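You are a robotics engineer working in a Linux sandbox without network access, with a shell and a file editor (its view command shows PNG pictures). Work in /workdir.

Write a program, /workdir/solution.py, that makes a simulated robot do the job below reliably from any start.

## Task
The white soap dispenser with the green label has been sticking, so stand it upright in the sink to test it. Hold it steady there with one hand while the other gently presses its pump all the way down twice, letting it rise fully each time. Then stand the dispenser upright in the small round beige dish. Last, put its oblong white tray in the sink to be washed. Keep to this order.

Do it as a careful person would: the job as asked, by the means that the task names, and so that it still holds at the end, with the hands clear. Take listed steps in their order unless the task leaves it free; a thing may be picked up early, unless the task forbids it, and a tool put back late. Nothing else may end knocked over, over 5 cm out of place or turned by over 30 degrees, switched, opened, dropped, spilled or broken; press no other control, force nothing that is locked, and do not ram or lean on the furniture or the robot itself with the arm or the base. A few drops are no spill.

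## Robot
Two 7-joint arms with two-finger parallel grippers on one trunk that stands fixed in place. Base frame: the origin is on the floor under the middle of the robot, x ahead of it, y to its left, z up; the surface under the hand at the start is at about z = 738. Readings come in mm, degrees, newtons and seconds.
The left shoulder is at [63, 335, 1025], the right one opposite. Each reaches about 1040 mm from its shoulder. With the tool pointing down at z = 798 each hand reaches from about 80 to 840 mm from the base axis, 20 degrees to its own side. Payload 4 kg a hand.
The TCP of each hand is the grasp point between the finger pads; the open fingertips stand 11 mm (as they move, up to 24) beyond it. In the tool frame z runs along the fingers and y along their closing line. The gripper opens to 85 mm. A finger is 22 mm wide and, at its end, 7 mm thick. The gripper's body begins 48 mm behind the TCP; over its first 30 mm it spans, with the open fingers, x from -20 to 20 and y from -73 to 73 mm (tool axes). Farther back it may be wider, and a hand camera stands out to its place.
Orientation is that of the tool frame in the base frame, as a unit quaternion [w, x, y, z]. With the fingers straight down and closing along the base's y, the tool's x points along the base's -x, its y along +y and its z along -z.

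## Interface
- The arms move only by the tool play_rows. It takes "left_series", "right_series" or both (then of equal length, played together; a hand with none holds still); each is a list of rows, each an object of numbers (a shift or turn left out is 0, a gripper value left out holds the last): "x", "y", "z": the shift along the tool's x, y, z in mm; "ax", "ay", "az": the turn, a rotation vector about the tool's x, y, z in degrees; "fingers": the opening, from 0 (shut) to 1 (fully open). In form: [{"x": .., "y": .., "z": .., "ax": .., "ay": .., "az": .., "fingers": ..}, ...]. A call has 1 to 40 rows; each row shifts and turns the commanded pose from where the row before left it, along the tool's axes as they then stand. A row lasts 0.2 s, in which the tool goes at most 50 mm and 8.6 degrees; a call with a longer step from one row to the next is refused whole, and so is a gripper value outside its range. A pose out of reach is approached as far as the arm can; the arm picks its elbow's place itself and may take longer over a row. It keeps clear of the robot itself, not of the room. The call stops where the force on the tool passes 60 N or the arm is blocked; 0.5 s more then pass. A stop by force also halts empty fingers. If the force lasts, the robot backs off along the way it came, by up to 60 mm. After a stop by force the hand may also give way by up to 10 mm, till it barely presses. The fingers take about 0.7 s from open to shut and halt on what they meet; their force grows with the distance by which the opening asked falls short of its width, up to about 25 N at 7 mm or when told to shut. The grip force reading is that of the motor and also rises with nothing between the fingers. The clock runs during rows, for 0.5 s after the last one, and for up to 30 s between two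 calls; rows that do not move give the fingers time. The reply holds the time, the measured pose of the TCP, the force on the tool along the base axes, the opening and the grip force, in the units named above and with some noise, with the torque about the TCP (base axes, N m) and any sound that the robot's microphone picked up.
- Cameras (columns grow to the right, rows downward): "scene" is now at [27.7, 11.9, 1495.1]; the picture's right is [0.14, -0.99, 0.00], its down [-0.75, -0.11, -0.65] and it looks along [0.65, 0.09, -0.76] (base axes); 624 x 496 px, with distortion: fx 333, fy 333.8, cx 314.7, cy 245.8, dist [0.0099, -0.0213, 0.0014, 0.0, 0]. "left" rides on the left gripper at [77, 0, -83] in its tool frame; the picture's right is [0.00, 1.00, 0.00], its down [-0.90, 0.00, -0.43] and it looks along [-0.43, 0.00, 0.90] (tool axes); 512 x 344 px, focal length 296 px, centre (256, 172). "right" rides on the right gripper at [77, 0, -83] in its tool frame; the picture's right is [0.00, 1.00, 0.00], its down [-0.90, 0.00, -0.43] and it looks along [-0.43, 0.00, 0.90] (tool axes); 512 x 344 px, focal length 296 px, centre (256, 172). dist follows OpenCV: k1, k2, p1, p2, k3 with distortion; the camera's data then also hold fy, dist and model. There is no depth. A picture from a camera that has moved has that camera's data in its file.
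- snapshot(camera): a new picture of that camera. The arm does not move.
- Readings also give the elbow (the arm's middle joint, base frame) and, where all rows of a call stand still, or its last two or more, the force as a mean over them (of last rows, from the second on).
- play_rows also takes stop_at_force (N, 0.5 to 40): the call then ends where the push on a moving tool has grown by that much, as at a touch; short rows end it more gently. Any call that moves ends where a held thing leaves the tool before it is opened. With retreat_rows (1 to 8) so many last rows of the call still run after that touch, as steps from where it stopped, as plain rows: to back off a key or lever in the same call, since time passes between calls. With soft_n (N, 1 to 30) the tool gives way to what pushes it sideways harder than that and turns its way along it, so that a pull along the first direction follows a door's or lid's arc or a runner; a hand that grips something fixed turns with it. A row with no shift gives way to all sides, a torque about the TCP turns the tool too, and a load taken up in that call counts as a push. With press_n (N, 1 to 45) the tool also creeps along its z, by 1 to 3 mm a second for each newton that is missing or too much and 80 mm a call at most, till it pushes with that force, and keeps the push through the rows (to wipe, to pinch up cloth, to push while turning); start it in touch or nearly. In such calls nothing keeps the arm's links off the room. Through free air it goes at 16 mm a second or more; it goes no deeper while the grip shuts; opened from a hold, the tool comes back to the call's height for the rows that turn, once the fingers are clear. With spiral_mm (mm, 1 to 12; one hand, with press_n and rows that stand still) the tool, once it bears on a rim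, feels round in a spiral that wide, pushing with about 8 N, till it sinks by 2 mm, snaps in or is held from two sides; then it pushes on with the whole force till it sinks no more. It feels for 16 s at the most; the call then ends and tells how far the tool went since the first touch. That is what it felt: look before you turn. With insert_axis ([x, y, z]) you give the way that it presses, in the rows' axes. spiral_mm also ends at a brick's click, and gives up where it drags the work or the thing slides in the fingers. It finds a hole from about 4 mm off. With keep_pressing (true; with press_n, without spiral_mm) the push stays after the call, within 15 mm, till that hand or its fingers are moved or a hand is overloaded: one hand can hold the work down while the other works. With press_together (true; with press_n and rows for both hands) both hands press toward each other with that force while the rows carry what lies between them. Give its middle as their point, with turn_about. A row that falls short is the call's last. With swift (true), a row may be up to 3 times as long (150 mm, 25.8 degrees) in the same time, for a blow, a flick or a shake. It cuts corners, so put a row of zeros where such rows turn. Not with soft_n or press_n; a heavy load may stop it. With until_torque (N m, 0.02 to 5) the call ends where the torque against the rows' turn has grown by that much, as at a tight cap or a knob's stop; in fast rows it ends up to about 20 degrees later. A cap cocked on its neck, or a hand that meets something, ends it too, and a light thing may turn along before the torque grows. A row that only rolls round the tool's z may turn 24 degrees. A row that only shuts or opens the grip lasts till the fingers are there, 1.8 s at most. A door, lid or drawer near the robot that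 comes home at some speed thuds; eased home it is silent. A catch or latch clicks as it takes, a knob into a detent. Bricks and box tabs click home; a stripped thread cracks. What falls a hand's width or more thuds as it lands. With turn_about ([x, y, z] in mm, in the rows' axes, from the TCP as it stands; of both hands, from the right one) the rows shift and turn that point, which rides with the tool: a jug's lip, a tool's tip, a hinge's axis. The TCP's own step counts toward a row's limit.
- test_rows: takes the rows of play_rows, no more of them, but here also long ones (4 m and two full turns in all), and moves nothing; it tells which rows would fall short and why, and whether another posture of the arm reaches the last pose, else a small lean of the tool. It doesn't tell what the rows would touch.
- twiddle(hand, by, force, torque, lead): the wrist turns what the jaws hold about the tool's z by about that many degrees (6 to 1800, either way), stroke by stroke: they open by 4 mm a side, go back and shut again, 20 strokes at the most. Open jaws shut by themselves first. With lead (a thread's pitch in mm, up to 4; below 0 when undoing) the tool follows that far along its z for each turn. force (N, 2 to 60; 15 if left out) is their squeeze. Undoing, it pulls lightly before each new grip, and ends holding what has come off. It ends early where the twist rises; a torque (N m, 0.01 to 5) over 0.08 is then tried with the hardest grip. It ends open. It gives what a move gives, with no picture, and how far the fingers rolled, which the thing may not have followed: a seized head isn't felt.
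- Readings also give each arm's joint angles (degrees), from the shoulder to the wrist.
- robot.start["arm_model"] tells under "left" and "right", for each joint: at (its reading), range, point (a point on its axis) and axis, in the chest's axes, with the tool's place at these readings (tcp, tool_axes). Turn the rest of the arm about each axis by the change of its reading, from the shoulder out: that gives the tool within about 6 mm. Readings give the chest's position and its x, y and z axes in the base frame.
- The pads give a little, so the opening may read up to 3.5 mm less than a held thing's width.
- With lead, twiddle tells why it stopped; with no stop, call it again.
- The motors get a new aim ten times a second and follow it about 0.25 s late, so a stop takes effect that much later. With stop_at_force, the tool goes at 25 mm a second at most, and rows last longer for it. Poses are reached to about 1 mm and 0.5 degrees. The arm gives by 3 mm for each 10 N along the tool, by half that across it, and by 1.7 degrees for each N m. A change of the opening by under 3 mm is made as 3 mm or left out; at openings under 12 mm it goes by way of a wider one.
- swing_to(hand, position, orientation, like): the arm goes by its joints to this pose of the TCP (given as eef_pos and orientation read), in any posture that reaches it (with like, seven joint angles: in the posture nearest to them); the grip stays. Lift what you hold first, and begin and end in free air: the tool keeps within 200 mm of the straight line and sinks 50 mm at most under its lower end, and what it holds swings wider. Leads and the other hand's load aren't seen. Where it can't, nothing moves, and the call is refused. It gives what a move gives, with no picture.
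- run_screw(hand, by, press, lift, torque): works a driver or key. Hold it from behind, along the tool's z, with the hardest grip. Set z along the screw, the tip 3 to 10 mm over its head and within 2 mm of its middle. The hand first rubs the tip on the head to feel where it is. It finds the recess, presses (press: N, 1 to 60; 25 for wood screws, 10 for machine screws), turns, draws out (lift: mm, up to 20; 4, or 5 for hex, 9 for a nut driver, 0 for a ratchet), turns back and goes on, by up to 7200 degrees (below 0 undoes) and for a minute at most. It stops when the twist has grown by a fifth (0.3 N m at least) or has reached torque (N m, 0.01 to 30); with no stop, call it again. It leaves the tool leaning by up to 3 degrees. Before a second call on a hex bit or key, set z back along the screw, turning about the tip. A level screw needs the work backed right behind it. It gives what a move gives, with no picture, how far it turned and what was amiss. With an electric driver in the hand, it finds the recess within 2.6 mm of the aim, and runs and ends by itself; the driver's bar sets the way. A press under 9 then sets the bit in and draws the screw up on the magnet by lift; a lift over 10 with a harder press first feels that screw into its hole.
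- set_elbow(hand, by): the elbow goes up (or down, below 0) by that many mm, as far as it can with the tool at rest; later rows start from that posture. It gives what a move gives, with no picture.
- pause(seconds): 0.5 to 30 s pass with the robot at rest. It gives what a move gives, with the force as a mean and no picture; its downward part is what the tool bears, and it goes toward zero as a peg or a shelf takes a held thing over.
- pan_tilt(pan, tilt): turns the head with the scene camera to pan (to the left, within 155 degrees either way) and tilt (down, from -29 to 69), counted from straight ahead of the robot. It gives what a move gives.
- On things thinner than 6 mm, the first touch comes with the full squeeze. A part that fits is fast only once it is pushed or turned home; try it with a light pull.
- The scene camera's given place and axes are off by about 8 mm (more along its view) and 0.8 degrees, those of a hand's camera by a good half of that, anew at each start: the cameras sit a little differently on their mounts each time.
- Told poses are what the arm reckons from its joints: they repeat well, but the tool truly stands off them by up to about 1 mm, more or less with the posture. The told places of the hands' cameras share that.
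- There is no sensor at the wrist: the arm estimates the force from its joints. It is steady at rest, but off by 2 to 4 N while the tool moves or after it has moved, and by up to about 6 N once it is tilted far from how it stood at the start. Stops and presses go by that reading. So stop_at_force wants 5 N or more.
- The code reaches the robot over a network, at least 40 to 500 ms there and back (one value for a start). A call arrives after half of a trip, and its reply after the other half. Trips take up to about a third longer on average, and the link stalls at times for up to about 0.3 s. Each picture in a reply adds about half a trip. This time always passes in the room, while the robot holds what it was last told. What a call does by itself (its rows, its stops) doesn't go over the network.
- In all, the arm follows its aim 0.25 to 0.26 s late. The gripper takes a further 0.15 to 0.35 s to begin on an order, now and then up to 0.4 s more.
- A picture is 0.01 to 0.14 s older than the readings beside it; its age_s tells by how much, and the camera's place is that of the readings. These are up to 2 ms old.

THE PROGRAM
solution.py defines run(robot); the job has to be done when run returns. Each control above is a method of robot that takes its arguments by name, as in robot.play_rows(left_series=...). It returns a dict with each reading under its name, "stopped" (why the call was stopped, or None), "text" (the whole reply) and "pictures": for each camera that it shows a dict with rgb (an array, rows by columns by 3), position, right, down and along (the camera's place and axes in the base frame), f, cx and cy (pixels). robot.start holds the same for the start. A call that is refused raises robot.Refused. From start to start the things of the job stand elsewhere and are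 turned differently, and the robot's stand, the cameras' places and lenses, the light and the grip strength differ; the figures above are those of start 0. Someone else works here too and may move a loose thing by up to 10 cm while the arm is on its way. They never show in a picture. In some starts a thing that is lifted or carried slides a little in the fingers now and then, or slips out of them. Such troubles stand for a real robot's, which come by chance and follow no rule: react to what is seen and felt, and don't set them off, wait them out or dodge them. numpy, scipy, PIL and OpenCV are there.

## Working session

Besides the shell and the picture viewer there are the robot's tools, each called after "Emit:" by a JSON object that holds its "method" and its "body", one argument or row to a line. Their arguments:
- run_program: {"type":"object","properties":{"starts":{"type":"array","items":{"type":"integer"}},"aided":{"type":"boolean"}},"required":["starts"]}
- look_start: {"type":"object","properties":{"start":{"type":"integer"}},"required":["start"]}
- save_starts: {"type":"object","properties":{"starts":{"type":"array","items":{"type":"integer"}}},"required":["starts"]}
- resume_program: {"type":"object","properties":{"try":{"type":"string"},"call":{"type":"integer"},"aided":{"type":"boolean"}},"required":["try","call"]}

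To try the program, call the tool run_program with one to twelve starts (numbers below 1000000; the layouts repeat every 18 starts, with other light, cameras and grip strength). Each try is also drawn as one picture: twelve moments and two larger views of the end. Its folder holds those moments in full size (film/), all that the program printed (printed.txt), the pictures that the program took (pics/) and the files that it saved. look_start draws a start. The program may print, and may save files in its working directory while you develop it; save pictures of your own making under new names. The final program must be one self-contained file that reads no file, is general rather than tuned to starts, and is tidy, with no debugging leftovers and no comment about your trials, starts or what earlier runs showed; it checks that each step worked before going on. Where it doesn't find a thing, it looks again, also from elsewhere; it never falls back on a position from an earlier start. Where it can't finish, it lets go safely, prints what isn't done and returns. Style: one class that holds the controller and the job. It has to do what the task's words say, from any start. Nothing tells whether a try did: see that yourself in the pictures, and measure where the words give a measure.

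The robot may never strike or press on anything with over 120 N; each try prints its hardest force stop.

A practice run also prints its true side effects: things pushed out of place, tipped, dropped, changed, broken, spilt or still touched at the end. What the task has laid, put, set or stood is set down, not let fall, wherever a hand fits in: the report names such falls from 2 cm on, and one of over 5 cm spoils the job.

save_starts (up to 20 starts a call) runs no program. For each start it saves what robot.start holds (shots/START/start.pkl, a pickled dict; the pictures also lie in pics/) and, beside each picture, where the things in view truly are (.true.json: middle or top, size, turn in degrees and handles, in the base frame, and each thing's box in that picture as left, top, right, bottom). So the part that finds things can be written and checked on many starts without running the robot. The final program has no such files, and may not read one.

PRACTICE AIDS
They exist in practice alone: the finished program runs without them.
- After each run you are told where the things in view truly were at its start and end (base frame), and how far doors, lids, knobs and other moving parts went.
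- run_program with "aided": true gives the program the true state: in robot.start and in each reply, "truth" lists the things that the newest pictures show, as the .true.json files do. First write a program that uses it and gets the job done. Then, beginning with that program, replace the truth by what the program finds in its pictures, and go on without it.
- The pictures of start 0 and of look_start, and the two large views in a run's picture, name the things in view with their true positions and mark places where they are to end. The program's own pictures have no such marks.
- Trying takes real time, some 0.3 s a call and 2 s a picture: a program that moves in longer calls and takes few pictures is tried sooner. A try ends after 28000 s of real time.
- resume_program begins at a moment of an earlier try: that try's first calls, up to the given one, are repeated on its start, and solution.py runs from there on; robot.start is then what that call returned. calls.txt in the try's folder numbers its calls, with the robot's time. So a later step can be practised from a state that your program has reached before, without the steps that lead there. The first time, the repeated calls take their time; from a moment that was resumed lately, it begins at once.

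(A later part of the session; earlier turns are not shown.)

View /workdir/runs/045_start261/film.png

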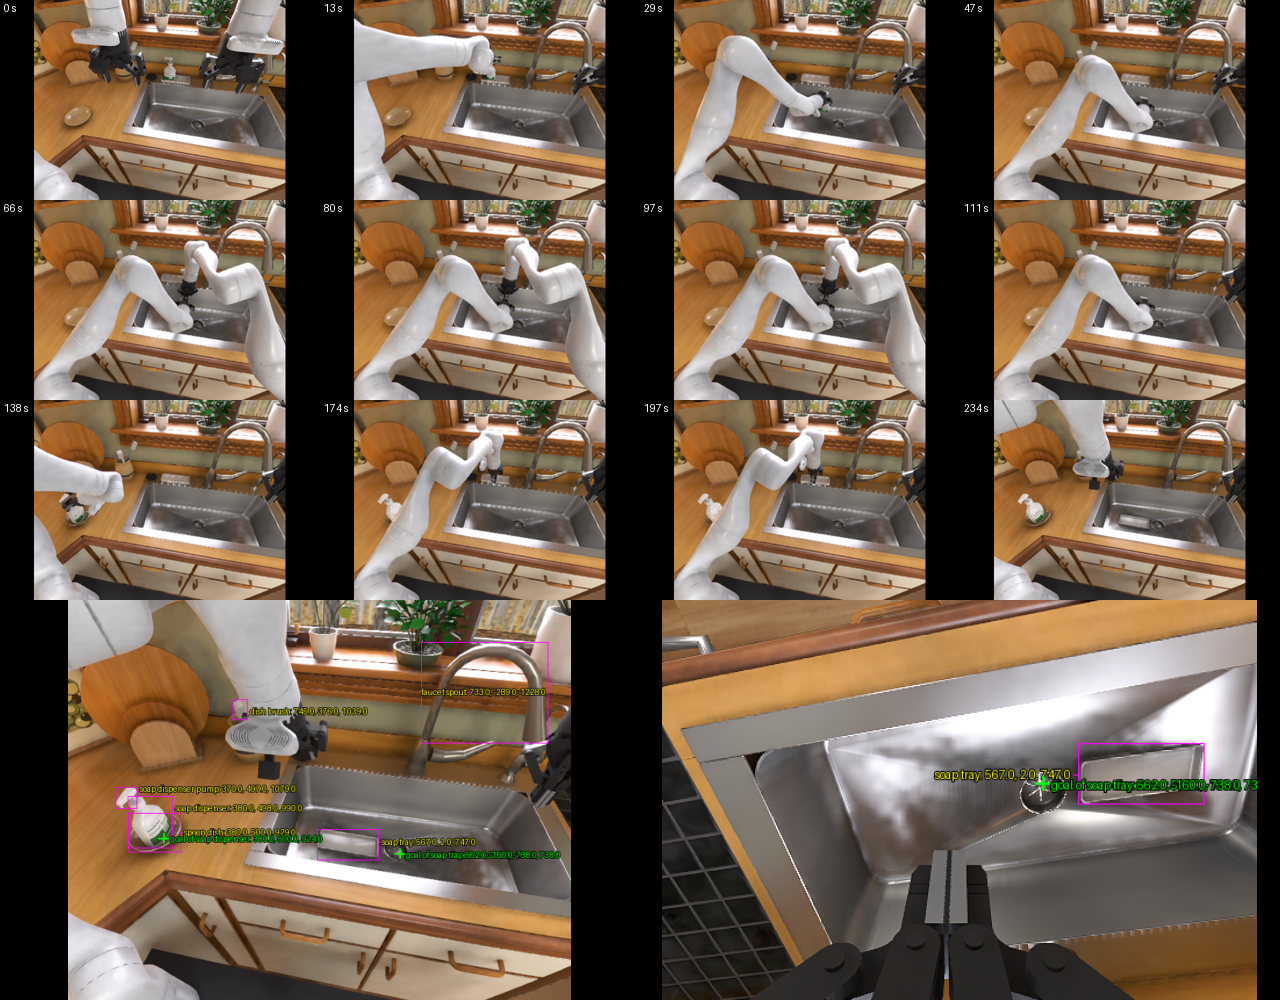

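Emit:
{"method": "run_program", "body": {
  "starts": [269,270,271,272,273,274,275,276,277,278,279,280]
}}

```text
start 269: the program ran to its end; ended at 239 s after 116 calls; force stops 0; side effects: none; picture: runs/046_start269/film.png
truly, at the start (base frame, mm): soap dispenser middle [750.0, 75.0, 991.0], turned -90.0 degrees; kitchen sink top [512.0, -160.0, 738.0], turned 0.0 degrees; soap dispenser pump middle [750.0, 85.0, 1081.0], slid to -0.0 (shut 0.0, open 13.0); spoon dish middle [491.0, 358.0, 929.0], turned -52.0 degrees; soap tray middle [750.0, 30.0, 928.0], turned 0.0 degrees; faucet spout middle [683.0, -289.0, 1228.0], turned to 60.0 degrees (shut 0.0, open 60.0)
truly, at the end (base frame, mm): soap dispenser middle [491.0, 362.0, 989.0], turned -43.0 degrees; kitchen sink top [512.0, -160.0, 738.0], turned 0.0 degrees; soap dispenser pump middle [484.0, 368.0, 1079.0], slid to -0.0 (shut 0.0, open 13.0); spoon dish middle [491.0, 358.0, 929.0], turned -52.0 degrees; soap tray middle [535.0, -4.0, 747.0], turned 1.0 degrees; faucet spout middle [683.0, -289.0, 1228.0], turned to 60.0 degrees (shut 0.0, open 60.0); dish brush middle [695.0, 376.0, 1039.0], turned -135.0 degrees; faucet lever middle [740.0, -283.0, 998.0], turned to 0.0 degrees (shut 0.0, open 45.0); pothos cutting middle [825.0, 141.0, 1340.0], turned 0.0 degrees; sink stopper middle [750.0, 205.0, 933.0], turned 0.0 degrees
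truly, parts that move: soap dispenser pump slides from 0 (shut) to 13 (open) mm: -0 at the start, -0 to 13 on the way, -0 at the end; faucet spout turns from 0 (shut) to 60 (open) degrees: 60 at the start, 60 to 60 on the way, 60 at the end; faucet lever turns from 0 (shut) to 45 (open) degrees: 0 at the start, 0 to 0 on the way, 0 at the end; sink window left crank turns from 0 (shut) to 720 (open) degrees: 0 at the start, 0 to 0 on the way, 0 at the end; left tip-out tray turns from 0 (shut) to 40 (open) degrees: -0 at the start, -0 to -0 on the way, -0 at the end; right tip-out tray turns from 0 (shut) to 40 (open) degrees: -0 at the start, -0 to -0 on the way, -0 at the end
The job is done.

start 270: the program ran to its end; ended at 271 s after 124 calls; force stops 0; side effects: none; picture: runs/046_start270/film.png
truly, at the start (base frame, mm): soap dispenser middle [750.0, 75.0, 991.0], turned -90.0 degrees; kitchen sink top [512.0, -160.0, 738.0], turned 0.0 degrees; soap dispenser pump middle [750.0, 85.0, 1081.0], slid to -0.0 (shut 0.0, open 13.0); spoon dish middle [421.0, 497.0, 929.0], turned -145.0 degrees; soap tray middle [750.0, 30.0, 928.0], turned 0.0 degrees; faucet spout middle [683.0, -289.0, 1228.0], turned to 60.0 degrees (shut 0.0, open 60.0)
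truly, at the end (base frame, mm): soap dispenser middle [421.0, 498.0, 990.0], turned -21.0 degrees; kitchen sink top [512.0, -160.0, 738.0], turned 0.0 degrees; soap dispenser pump middle [412.0, 501.0, 1079.0], slid to -0.0 (shut 0.0, open 13.0); spoon dish middle [421.0, 497.0, 929.0], turned -145.0 degrees; soap tray middle [511.0, -18.0, 747.0], turned 0.0 degrees; faucet spout middle [683.0, -289.0, 1228.0], turned to 60.0 degrees (shut 0.0, open 60.0); dish brush middle [695.0, 376.0, 1039.0], turned -135.0 degrees; faucet lever middle [740.0, -283.0, 998.0], turned to 0.0 degrees (shut 0.0, open 45.0); pothos cutting middle [825.0, 141.0, 1340.0], turned 0.0 degrees; sink stopper middle [750.0, 205.0, 933.0], turned 0.0 degrees
truly, parts that move: soap dispenser pump slides from 0 (shut) to 13 (open) mm: -0 at the start, -0 to 13 on the way, -0 at the end; faucet spout turns from 0 (shut) to 60 (open) degrees: 60 at the start, 60 to 60 on the way, 60 at the end; faucet lever turns from 0 (shut) to 45 (open) degrees: 0 at the start, 0 to 0 on the way, 0 at the end; sink window left crank turns from 0 (shut) to 720 (open) degrees: 0 at the start, 0 to 0 on the way, 0 at the end; left tip-out tray turns from 0 (shut) to 40 (open) degrees: -0 at the start, -0 to -0 on the way, -0 at the end; right tip-out tray turns from 0 (shut) to 40 (open) degrees: -0 at the start, -0 to -0 on the way, -0 at the end
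The job is done.

start 271: the program ran to its end; ended at 267 s after 116 calls; force stops 0; side effects: none; picture: runs/046_start271/film.png
truly, at the start (base frame, mm): soap dispenser middle [800.0, 75.0, 991.0], turned -90.0 degrees; kitchen sink top [562.0, -160.0, 738.0], turned 0.0 degrees; soap dispenser pump middle [800.0, 85.0, 1081.0], slid to -0.0 (shut 0.0, open 13.0); spoon dish middle [401.0, 488.0, 929.0], turned -82.0 degrees; soap tray middle [800.0, 30.0, 928.0], turned 0.0 degrees; faucet spout middle [733.0, -289.0, 1228.0], turned to 60.0 degrees (shut 0.0, open 60.0)
truly, at the end (base frame, mm): soap dispenser middle [400.0, 490.0, 990.0], turned -5.0 degrees; kitchen sink top [562.0, -160.0, 738.0], turned 0.0 degrees; soap dispenser pump middle [390.0, 491.0, 1079.0], slid to -0.0 (shut 0.0, open 13.0); spoon dish middle [401.0, 488.0, 929.0], turned -82.0 degrees; soap tray middle [566.0, -20.0, 747.0], turned 0.0 degrees; faucet spout middle [733.0, -289.0, 1228.0], turned to 60.0 degrees (shut 0.0, open 60.0); dish brush middle [745.0, 376.0, 1039.0], turned -135.0 degrees
truly, parts that move: soap dispenser pump slides from 0 (shut) to 13 (open) mm: -0 at the start, -0 to 13 on the way, -0 at the end; faucet spout turns from 0 (shut) to 60 (open) degrees: 60 at the start, 60 to 60 on the way, 60 at the end; faucet lever turns from 0 (shut) to 45 (open) degrees: 0 at the start, 0 to 0 on the way, 0 at the end; sink window left crank turns from 0 (shut) to 720 (open) degrees: 0 at the start, 0 to 0 on the way, 0 at the end; left tip-out tray turns from 0 (shut) to 40 (open) degrees: -0 at the start, -0 to -0 on the way, -0 at the end; right tip-out tray turns from 0 (shut) to 40 (open) degrees: -0 at the start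, -0 to -0 on the way, -0 at the end
The job is done.

start 272: the program ran to its end; ended at 232 s after 118 calls; force stops 0; side effects: none; picture: runs/046_start272/film.png
truly, at the start (base frame, mm): soap dispenser middle [736.0, 29.0, 991.0], turned -80.0 degrees; kitchen sink top [512.0, -160.0, 738.0], turned 0.0 degrees; soap dispenser pump middle [734.0, 39.0, 1081.0], slid to -0.0 (shut 0.0, open 13.0); spoon dish middle [323.0, 481.0, 929.0], turned -109.0 degrees; soap tray middle [744.0, -15.0, 928.0], turned 10.0 degrees; faucet spout middle [683.0, -289.0, 1228.0], turned to 60.0 degrees (shut 0.0, open 60.0); dish brush middle [695.0, 376.0, 1039.0], turned -135.0 degrees
truly, at the end (base frame, mm): soap dispenser middle [323.0, 481.0, 990.0], turned 9.0 degrees; kitchen sink top [512.0, -160.0, 738.0], turned 0.0 degrees; soap dispenser pump middle [313.0, 480.0, 1079.0], slid to -0.0 (shut 0.0, open 13.0); spoon dish middle [323.0, 481.0, 929.0], turned -109.0 degrees; soap tray middle [511.0, -8.0, 747.0], turned 1.0 degrees; faucet spout middle [683.0, -289.0, 1228.0], turned to 60.0 degrees (shut 0.0, open 60.0); dish brush middle [695.0, 376.0, 1039.0], turned -135.0 degrees; faucet lever middle [740.0, -283.0, 998.0], turned to 0.0 degrees (shut 0.0, open 45.0); pothos cutting middle [825.0, 141.0, 1340.0], turned 0.0 degrees; sink stopper middle [750.0, 205.0, 933.0], turned 0.0 degrees
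truly, parts that move: soap dispenser pump slides from 0 (shut) to 13 (open) mm: -0 at the start, -0 to 13 on the way, -0 at the end; faucet spout turns from 0 (shut) to 60 (open) degrees: 60 at the start, 60 to 60 on the way, 60 at the end; faucet lever turns from 0 (shut) to 45 (open) degrees: 0 at the start, 0 to 0 on the way, 0 at the end; sink window left crank turns from 0 (shut) to 720 (open) degrees: 0 at the start, 0 to 0 on the way, 0 at the end; left tip-out tray turns from 0 (shut) to 40 (open) degrees: -0 at the start, -0 to -0 on the way, -0 at the end; right tip-out tray turns from 0 (shut) to 40 (open) degrees: -0 at the start, -0 to -0 on the way, -0 at the end
The job is done.

start 273: the program ran to its end; ended at 209 s after 118 calls; force stops 0; side effects: none; picture: runs/046_start273/film.png
truly, at the start (base frame, mm): soap dispenser middle [800.0, 75.0, 991.0], turned -90.0 degrees; kitchen sink top [562.0, -160.0, 738.0], turned 0.0 degrees; soap dispenser pump middle [800.0, 85.0, 1081.0], slid to -0.0 (shut 0.0, open 13.0); spoon dish middle [351.0, 421.0, 929.0], turned -82.0 degrees; soap tray middle [800.0, 30.0, 928.0], turned 0.0 degrees; faucet spout middle [733.0, -289.0, 1228.0], turned to 60.0 degrees (shut 0.0, open 60.0)
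truly, at the end (base frame, mm): soap dispenser middle [351.0, 424.0, 990.0], turned -7.0 degrees; kitchen sink top [562.0, -160.0, 738.0], turned 0.0 degrees; soap dispenser pump middle [341.0, 425.0, 1079.0], slid to -0.0 (shut 0.0, open 13.0); spoon dish middle [351.0, 421.0, 929.0], turned -82.0 degrees; soap tray middle [554.0, 3.0, 747.0], turned 0.0 degrees; faucet spout middle [733.0, -289.0, 1228.0], turned to 60.0 degrees (shut 0.0, open 60.0); dish brush middle [745.0, 376.0, 1039.0], turned -135.0 degrees
truly, parts that move: soap dispenser pump slides from 0 (shut) to 13 (open) mm: -0 at the start, -0 to 13 on the way, -0 at the end; faucet spout turns from 0 (shut) to 60 (open) degrees: 60 at the start, 60 to 60 on the way, 60 at the end; faucet lever turns from 0 (shut) to 45 (open) degrees: 0 at the start, 0 to 0 on the way, 0 at the end; sink window left crank turns from 0 (shut) to 720 (open) degrees: 0 at the start, 0 to 0 on the way, 0 at the end; left tip-out tray turns from 0 (shut) to 40 (open) degrees: -0 at the start, -0 to -0 on the way, -0 at the end; right tip-out tray turns from 0 (shut) to 40 (open) degrees: -0 at the start, -0 to -0 on the way, -0 at the end
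The job is done.

start 274: the program ran to its end; ended at 324 s after 166 calls; force stops 0; side effects: none; picture: runs/046_start274/film.png
truly, at the start (base frame, mm): soap dispenser middle [743.0, -65.0, 991.0], turned 102.0 degrees; kitchen sink top [512.0, -160.0, 738.0], turned 0.0 degrees; soap dispenser pump middle [745.0, -75.0, 1081.0], slid to -0.0 (shut 0.0, open 13.0); spoon dish middle [466.0, 431.0, 929.0], turned -78.0 degrees; soap tray middle [734.0, -21.0, 928.0], turned -168.0 degrees; faucet spout middle [683.0, -289.0, 1228.0], turned to 60.0 degrees (shut 0.0, open 60.0); dish brush middle [695.0, 376.0, 1039.0], turned -135.0 degrees
truly, at the end (base frame, mm): soap dispenser middle [465.0, 431.0, 990.0], turned -174.0 degrees; kitchen sink top [512.0, -160.0, 738.0], turned 0.0 degrees; soap dispenser pump middle [475.0, 432.0, 1079.0], slid to -0.0 (shut 0.0, open 13.0); spoon dish middle [466.0, 431.0, 929.0], turned -78.0 degrees; soap tray middle [515.0, -11.0, 747.0], turned 179.0 degrees; faucet spout middle [683.0, -289.0, 1228.0], turned to 60.0 degrees (shut 0.0, open 60.0); dish brush middle [695.0, 376.0, 1039.0], turned -135.0 degrees; faucet lever middle [740.0, -283.0, 998.0], turned to 0.0 degrees (shut 0.0, open 45.0); pothos cutting middle [825.0, 141.0, 1340.0], turned 0.0 degrees; sink stopper middle [750.0, 205.0, 933.0], turned 0.0 degrees
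truly, parts that move: soap dispenser pump slides from 0 (shut) to 13 (open) mm: -0 at the start, -0 to 13 on the way, -0 at the end; faucet spout turns from 0 (shut) to 60 (open) degrees: 60 at the start, 60 to 60 on the way, 60 at the end; faucet lever turns from 0 (shut) to 45 (open) degrees: 0 at the start, 0 to 0 on the way, 0 at the end; left tip-out tray turns from 0 (shut) to 40 (open) degrees: -0 at the start, -0 to -0 on the way, -0 at the end; right tip-out tray turns from 0 (shut) to 40 (open) degrees: -0 at the start, -0 to -0 on the way, -0 at the end
Trying to stand the dispenser in the sink: the dispenser slid down in the fingers.
Trying to stand the dispenser in the sink: the dispenser slid down in the fingers.
Trying to stand the dispenser in the dish: the dispenser slid down in the fingers.
The job is done.

start 275: the program ran to its end; ended at 204 s after 114 calls; force stops 0; side effects: none; picture: runs/046_start275/film.png
truly, at the start (base frame, mm): soap dispenser middle [800.0, 75.0, 991.0], turned -90.0 degrees; kitchen sink top [562.0, -160.0, 738.0], turned 0.0 degrees; soap dispenser pump middle [800.0, 85.0, 1081.0], slid to -0.0 (shut 0.0, open 13.0); spoon dish middle [400.0, 428.0, 929.0], turned -171.0 degrees; soap tray middle [800.0, 30.0, 928.0], turned 0.0 degrees; faucet spout middle [733.0, -289.0, 1228.0], turned to 60.0 degrees (shut 0.0, open 60.0)
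truly, at the end (base frame, mm): soap dispenser middle [400.0, 431.0, 990.0], turned -11.0 degrees; kitchen sink top [562.0, -160.0, 738.0], turned 0.0 degrees; soap dispenser pump middle [390.0, 433.0, 1079.0], slid to -0.0 (shut 0.0, open 13.0); spoon dish middle [400.0, 428.0, 929.0], turned -171.0 degrees; soap tray middle [561.0, -12.0, 747.0], turned -1.0 degrees; faucet spout middle [733.0, -289.0, 1228.0], turned to 60.0 degrees (shut 0.0, open 60.0); dish brush middle [745.0, 376.0, 1039.0], turned -135.0 degrees
truly, parts that move: soap dispenser pump slides from 0 (shut) to 13 (open) mm: -0 at the start, -0 to 13 on the way, -0 at the end; faucet spout turns from 0 (shut) to 60 (open) degrees: 60 at the start, 60 to 60 on the way, 60 at the end; faucet lever turns from 0 (shut) to 45 (open) degrees: 0 at the start, 0 to 0 on the way, 0 at the end; sink window left crank turns from 0 (shut) to 720 (open) degrees: 0 at the start, 0 to 0 on the way, 0 at the end; left tip-out tray turns from 0 (shut) to 40 (open) degrees: -0 at the start, -0 to -0 on the way, -0 at the end; right tip-out tray turns from 0 (shut) to 40 (open) degrees: -0 at the start, -0 to -0 on the way, -0 at the end
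The job is done.

start 276: the program ran to its end; ended at 240 s after 120 calls; force stops 0; side effects: none; picture: runs/046_start276/film.png
truly, at the start (base frame, mm): soap dispenser middle [800.0, 75.0, 991.0], turned -90.0 degrees; kitchen sink top [562.0, -160.0, 738.0], turned 0.0 degrees; soap dispenser pump middle [800.0, 85.0, 1081.0], slid to -0.0 (shut 0.0, open 13.0); spoon dish middle [502.0, 617.0, 929.0], turned -103.0 degrees; soap tray middle [800.0, 30.0, 928.0], turned 0.0 degrees; faucet spout middle [733.0, -289.0, 1228.0], turned to 60.0 degrees (shut 0.0, open 60.0)
truly, at the end (base frame, mm): soap dispenser middle [503.0, 620.0, 990.0], turned -18.0 degrees; kitchen sink top [562.0, -160.0, 738.0], turned 0.0 degrees; soap dispenser pump middle [494.0, 623.0, 1079.0], slid to -0.0 (shut 0.0, open 13.0); spoon dish middle [502.0, 617.0, 929.0], turned -103.0 degrees; soap tray middle [546.0, -2.0, 747.0], turned 0.0 degrees; faucet spout middle [733.0, -289.0, 1228.0], turned to 60.0 degrees (shut 0.0, open 60.0); dish brush middle [745.0, 376.0, 1039.0], turned -135.0 degrees
truly, parts that move: soap dispenser pump slides from 0 (shut) to 13 (open) mm: -0 at the start, -0 to 13 on the way, -0 at the end; faucet spout turns from 0 (shut) to 60 (open) degrees: 60 at the start, 60 to 60 on the way, 60 at the end; faucet lever turns from 0 (shut) to 45 (open) degrees: 0 at the start, 0 to 0 on the way, 0 at the end; sink window left crank turns from 0 (shut) to 720 (open) degrees: 0 at the start, 0 to 0 on the way, 0 at the end; left tip-out tray turns from 0 (shut) to 40 (open) degrees: -0 at the start, -0 to -0 on the way, -0 at the end; right tip-out tray turns from 0 (shut) to 40 (open) degrees: -0 at the start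, -0 to -0 on the way, -0 at the end
The job is done.

start 277: the program ran to its end; ended at 222 s after 118 calls; force stops 0; side effects: none; picture: runs/046_start277/film.png
truly, at the start (base frame, mm): soap dispenser middle [735.0, -32.0, 991.0], turned 90.0 degrees; kitchen sink top [512.0, -160.0, 738.0], turned 0.0 degrees; soap dispenser pump middle [735.0, -42.0, 1081.0], slid to -0.0 (shut 0.0, open 13.0); spoon dish middle [422.0, 324.0, 929.0], turned -77.0 degrees; soap tray middle [735.0, 13.0, 928.0], turned -180.0 degrees; faucet spout middle [683.0, -289.0, 1228.0], turned to 60.0 degrees (shut 0.0, open 60.0); dish brush middle [695.0, 376.0, 1039.0], turned -135.0 degrees
truly, at the end (base frame, mm): soap dispenser middle [423.0, 325.0, 990.0], turned 159.0 degrees; kitchen sink top [512.0, -160.0, 738.0], turned 0.0 degrees; soap dispenser pump middle [432.0, 322.0, 1079.0], slid to -0.0 (shut 0.0, open 13.0); spoon dish middle [422.0, 324.0, 929.0], turned -77.0 degrees; soap tray middle [512.0, -2.0, 747.0], turned 180.0 degrees; faucet spout middle [683.0, -289.0, 1228.0], turned to 60.0 degrees (shut 0.0, open 60.0); dish brush middle [695.0, 376.0, 1039.0], turned -135.0 degrees; faucet lever middle [740.0, -283.0, 998.0], turned to 0.0 degrees (shut 0.0, open 45.0); pothos cutting middle [825.0, 141.0, 1340.0], turned 0.0 degrees; sink stopper middle [750.0, 205.0, 933.0], turned 0.0 degrees
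truly, parts that move: soap dispenser pump slides from 0 (shut) to 13 (open) mm: -0 at the start, -0 to 13 on the way, -0 at the end; faucet spout turns from 0 (shut) to 60 (open) degrees: 60 at the start, 60 to 60 on the way, 60 at the end; faucet lever turns from 0 (shut) to 45 (open) degrees: 0 at the start, 0 to 0 on the way, 0 at the end; left tip-out tray turns from 0 (shut) to 40 (open) degrees: -0 at the start, -0 to -0 on the way, -0 at the end; right tip-out tray turns from 0 (shut) to 40 (open) degrees: -0 at the start, -0 to -0 on the way, -0 at the end
The job is done.

start 278: the program ran to its end; ended at 232 s after 125 calls; force stops 0; side effects: none; picture: runs/046_start278/film.png
truly, at the start (base frame, mm): soap dispenser middle [790.0, -89.0, 991.0], turned 85.0 degrees; kitchen sink top [562.0, -160.0, 738.0], turned 0.0 degrees; soap dispenser pump middle [789.0, -99.0, 1081.0], slid to -0.0 (shut 0.0, open 13.0); spoon dish middle [371.0, 371.0, 929.0], turned -78.0 degrees; soap tray middle [794.0, -44.0, 928.0], turned 175.0 degrees; faucet spout middle [733.0, -289.0, 1228.0], turned to 60.0 degrees (shut 0.0, open 60.0)
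truly, at the end (base frame, mm): soap dispenser middle [373.0, 374.0, 990.0], turned 166.0 degrees; kitchen sink top [562.0, -160.0, 738.0], turned 0.0 degrees; soap dispenser pump middle [382.0, 372.0, 1079.0], slid to -0.0 (shut 0.0, open 13.0); spoon dish middle [371.0, 371.0, 929.0], turned -78.0 degrees; soap tray middle [577.0, -19.0, 747.0], turned -180.0 degrees; faucet spout middle [733.0, -289.0, 1228.0], turned to 60.0 degrees (shut 0.0, open 60.0); dish brush middle [745.0, 376.0, 1039.0], turned -135.0 degrees
truly, parts that move: soap dispenser pump slides from 0 (shut) to 13 (open) mm: -0 at the start, -0 to 13 on the way, -0 at the end; faucet spout turns from 0 (shut) to 60 (open) degrees: 60 at the start, 60 to 60 on the way, 60 at the end; faucet lever turns from 0 (shut) to 45 (open) degrees: 0 at the start, 0 to 0 on the way, 0 at the end; left tip-out tray turns from 0 (shut) to 40 (open) degrees: -0 at the start, -0 to -0 on the way, -0 at the end; right tip-out tray turns from 0 (shut) to 40 (open) degrees: -0 at the start, -0 to -0 on the way, -0 at the end
The job is done.

start 279: the program ran to its end; ended at 242 s after 126 calls; force stops 0; side effects: none; picture: runs/046_start279/film.png
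truly, at the start (base frame, mm): soap dispenser middle [800.0, 75.0, 991.0], turned -90.0 degrees; kitchen sink top [562.0, -160.0, 738.0], turned 0.0 degrees; soap dispenser pump middle [800.0, 85.0, 1081.0], slid to -0.0 (shut 0.0, open 13.0); spoon dish middle [380.0, 500.0, 929.0], turned -147.0 degrees; soap tray middle [800.0, 30.0, 928.0], turned 0.0 degrees; faucet spout middle [733.0, -289.0, 1228.0], turned to 60.0 degrees (shut 0.0, open 60.0)
truly, at the end (base frame, mm): soap dispenser middle [382.0, 503.0, 990.0], turned -7.0 degrees; kitchen sink top [562.0, -160.0, 738.0], turned 0.0 degrees; soap dispenser pump middle [372.0, 504.0, 1079.0], slid to -0.0 (shut 0.0, open 13.0); spoon dish middle [380.0, 500.0, 929.0], turned -147.0 degrees; soap tray middle [575.0, -17.0, 747.0], turned -1.0 degrees; faucet spout middle [733.0, -289.0, 1228.0], turned to 60.0 degrees (shut 0.0, open 60.0); dish brush middle [745.0, 376.0, 1039.0], turned -135.0 degrees
truly, parts that move: soap dispenser pump slides from 0 (shut) to 13 (open) mm: -0 at the start, -0 to 13 on the way, -0 at the end; faucet spout turns from 0 (shut) to 60 (open) degrees: 60 at the start, 60 to 60 on the way, 60 at the end; faucet lever turns from 0 (shut) to 45 (open) degrees: 0 at the start, 0 to 0 on the way, 0 at the end; sink window left crank turns from 0 (shut) to 720 (open) degrees: 0 at the start, 0 to 0 on the way, 0 at the end; left tip-out tray turns from 0 (shut) to 40 (open) degrees: -0 at the start, -0 to -0 on the way, -0 at the end; right tip-out tray turns from 0 (shut) to 40 (open) degrees: -0 at the start, -0 to -0 on the way, -0 at the end
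The job is done.

start 280: the program ran to its end; ended at 221 s after 118 calls; force stops 0; side effects: none; picture: runs/046_start280/film.png
truly, at the start (base frame, mm): soap dispenser middle [750.0, 75.0, 991.0], turned -90.0 degrees; kitchen sink top [512.0, -160.0, 738.0], turned 0.0 degrees; soap dispenser pump middle [750.0, 85.0, 1081.0], slid to -0.0 (shut 0.0, open 13.0); spoon dish middle [382.0, 451.0, 929.0], turned -47.0 degrees; soap tray middle [750.0, 30.0, 928.0], turned 0.0 degrees; faucet spout middle [683.0, -289.0, 1228.0], turned to 60.0 degrees (shut 0.0, open 60.0)
truly, at the end (base frame, mm): soap dispenser middle [382.0, 454.0, 990.0], turned -8.0 degrees; kitchen sink top [512.0, -160.0, 738.0], turned 0.0 degrees; soap dispenser pump middle [373.0, 456.0, 1079.0], slid to -0.0 (shut 0.0, open 13.0); spoon dish middle [382.0, 451.0, 929.0], turned -47.0 degrees; soap tray middle [508.0, -8.0, 747.0], turned 0.0 degrees; faucet spout middle [683.0, -289.0, 1228.0], turned to 60.0 degrees (shut 0.0, open 60.0); dish brush middle [695.0, 376.0, 1039.0], turned -135.0 degrees; faucet lever middle [740.0, -283.0, 998.0], turned to 0.0 degrees (shut 0.0, open 45.0); pothos cutting middle [825.0, 141.0, 1340.0], turned 0.0 degrees; sink stopper middle [750.0, 205.0, 933.0], turned 0.0 degrees
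truly, parts that move: soap dispenser pump slides from 0 (shut) to 13 (open) mm: -0 at the start, -0 to 13 on the way, -0 at the end; faucet spout turns from 0 (shut) to 60 (open) degrees: 60 at the start, 60 to 60 on the way, 60 at the end; faucet lever turns from 0 (shut) to 45 (open) degrees: 0 at the start, 0 to 0 on the way, 0 at the end; sink window left crank turns from 0 (shut) to 720 (open) degrees: 0 at the start, 0 to 0 on the way, 0 at the end; left tip-out tray turns from 0 (shut) to 40 (open) degrees: -0 at the start, -0 to -0 on the way, -0 at the end; right tip-out tray turns from 0 (shut) to 40 (open) degrees: -0 at the start, -0 to -0 on the way, -0 at the end
The job is done.
```

```bash
cd /workdir; cmp solution.py runs/046_start280/solution.py && cmp solution.py runs/045_start257/solution.py && echo same; grep -c "The job is done" runs/04[56]_*/printed.txt | grep -c ":1"; grep -h Trying runs/04[56]_*/printed.txt | sort | uniq -c; grep -l "slid\|slipped" runs/04[56]_*/printed.txt
```

```text
same
24
      1 Trying to put the tray in the sink: the tray is no longer where it was seen.
      1 Trying to put the tray in the sink: the tray slipped out of the fingers.
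      2 Trying to stand the dispenser in the dish: the dispenser slid down in the fingers.
      3 Trying to stand the dispenser in the sink: the dispenser slid down in the fingers.
runs/045_start257/printed.txt
runs/045_start260/printed.txt
runs/045_start261/printed.txt
runs/046_start274/printed.txt
```

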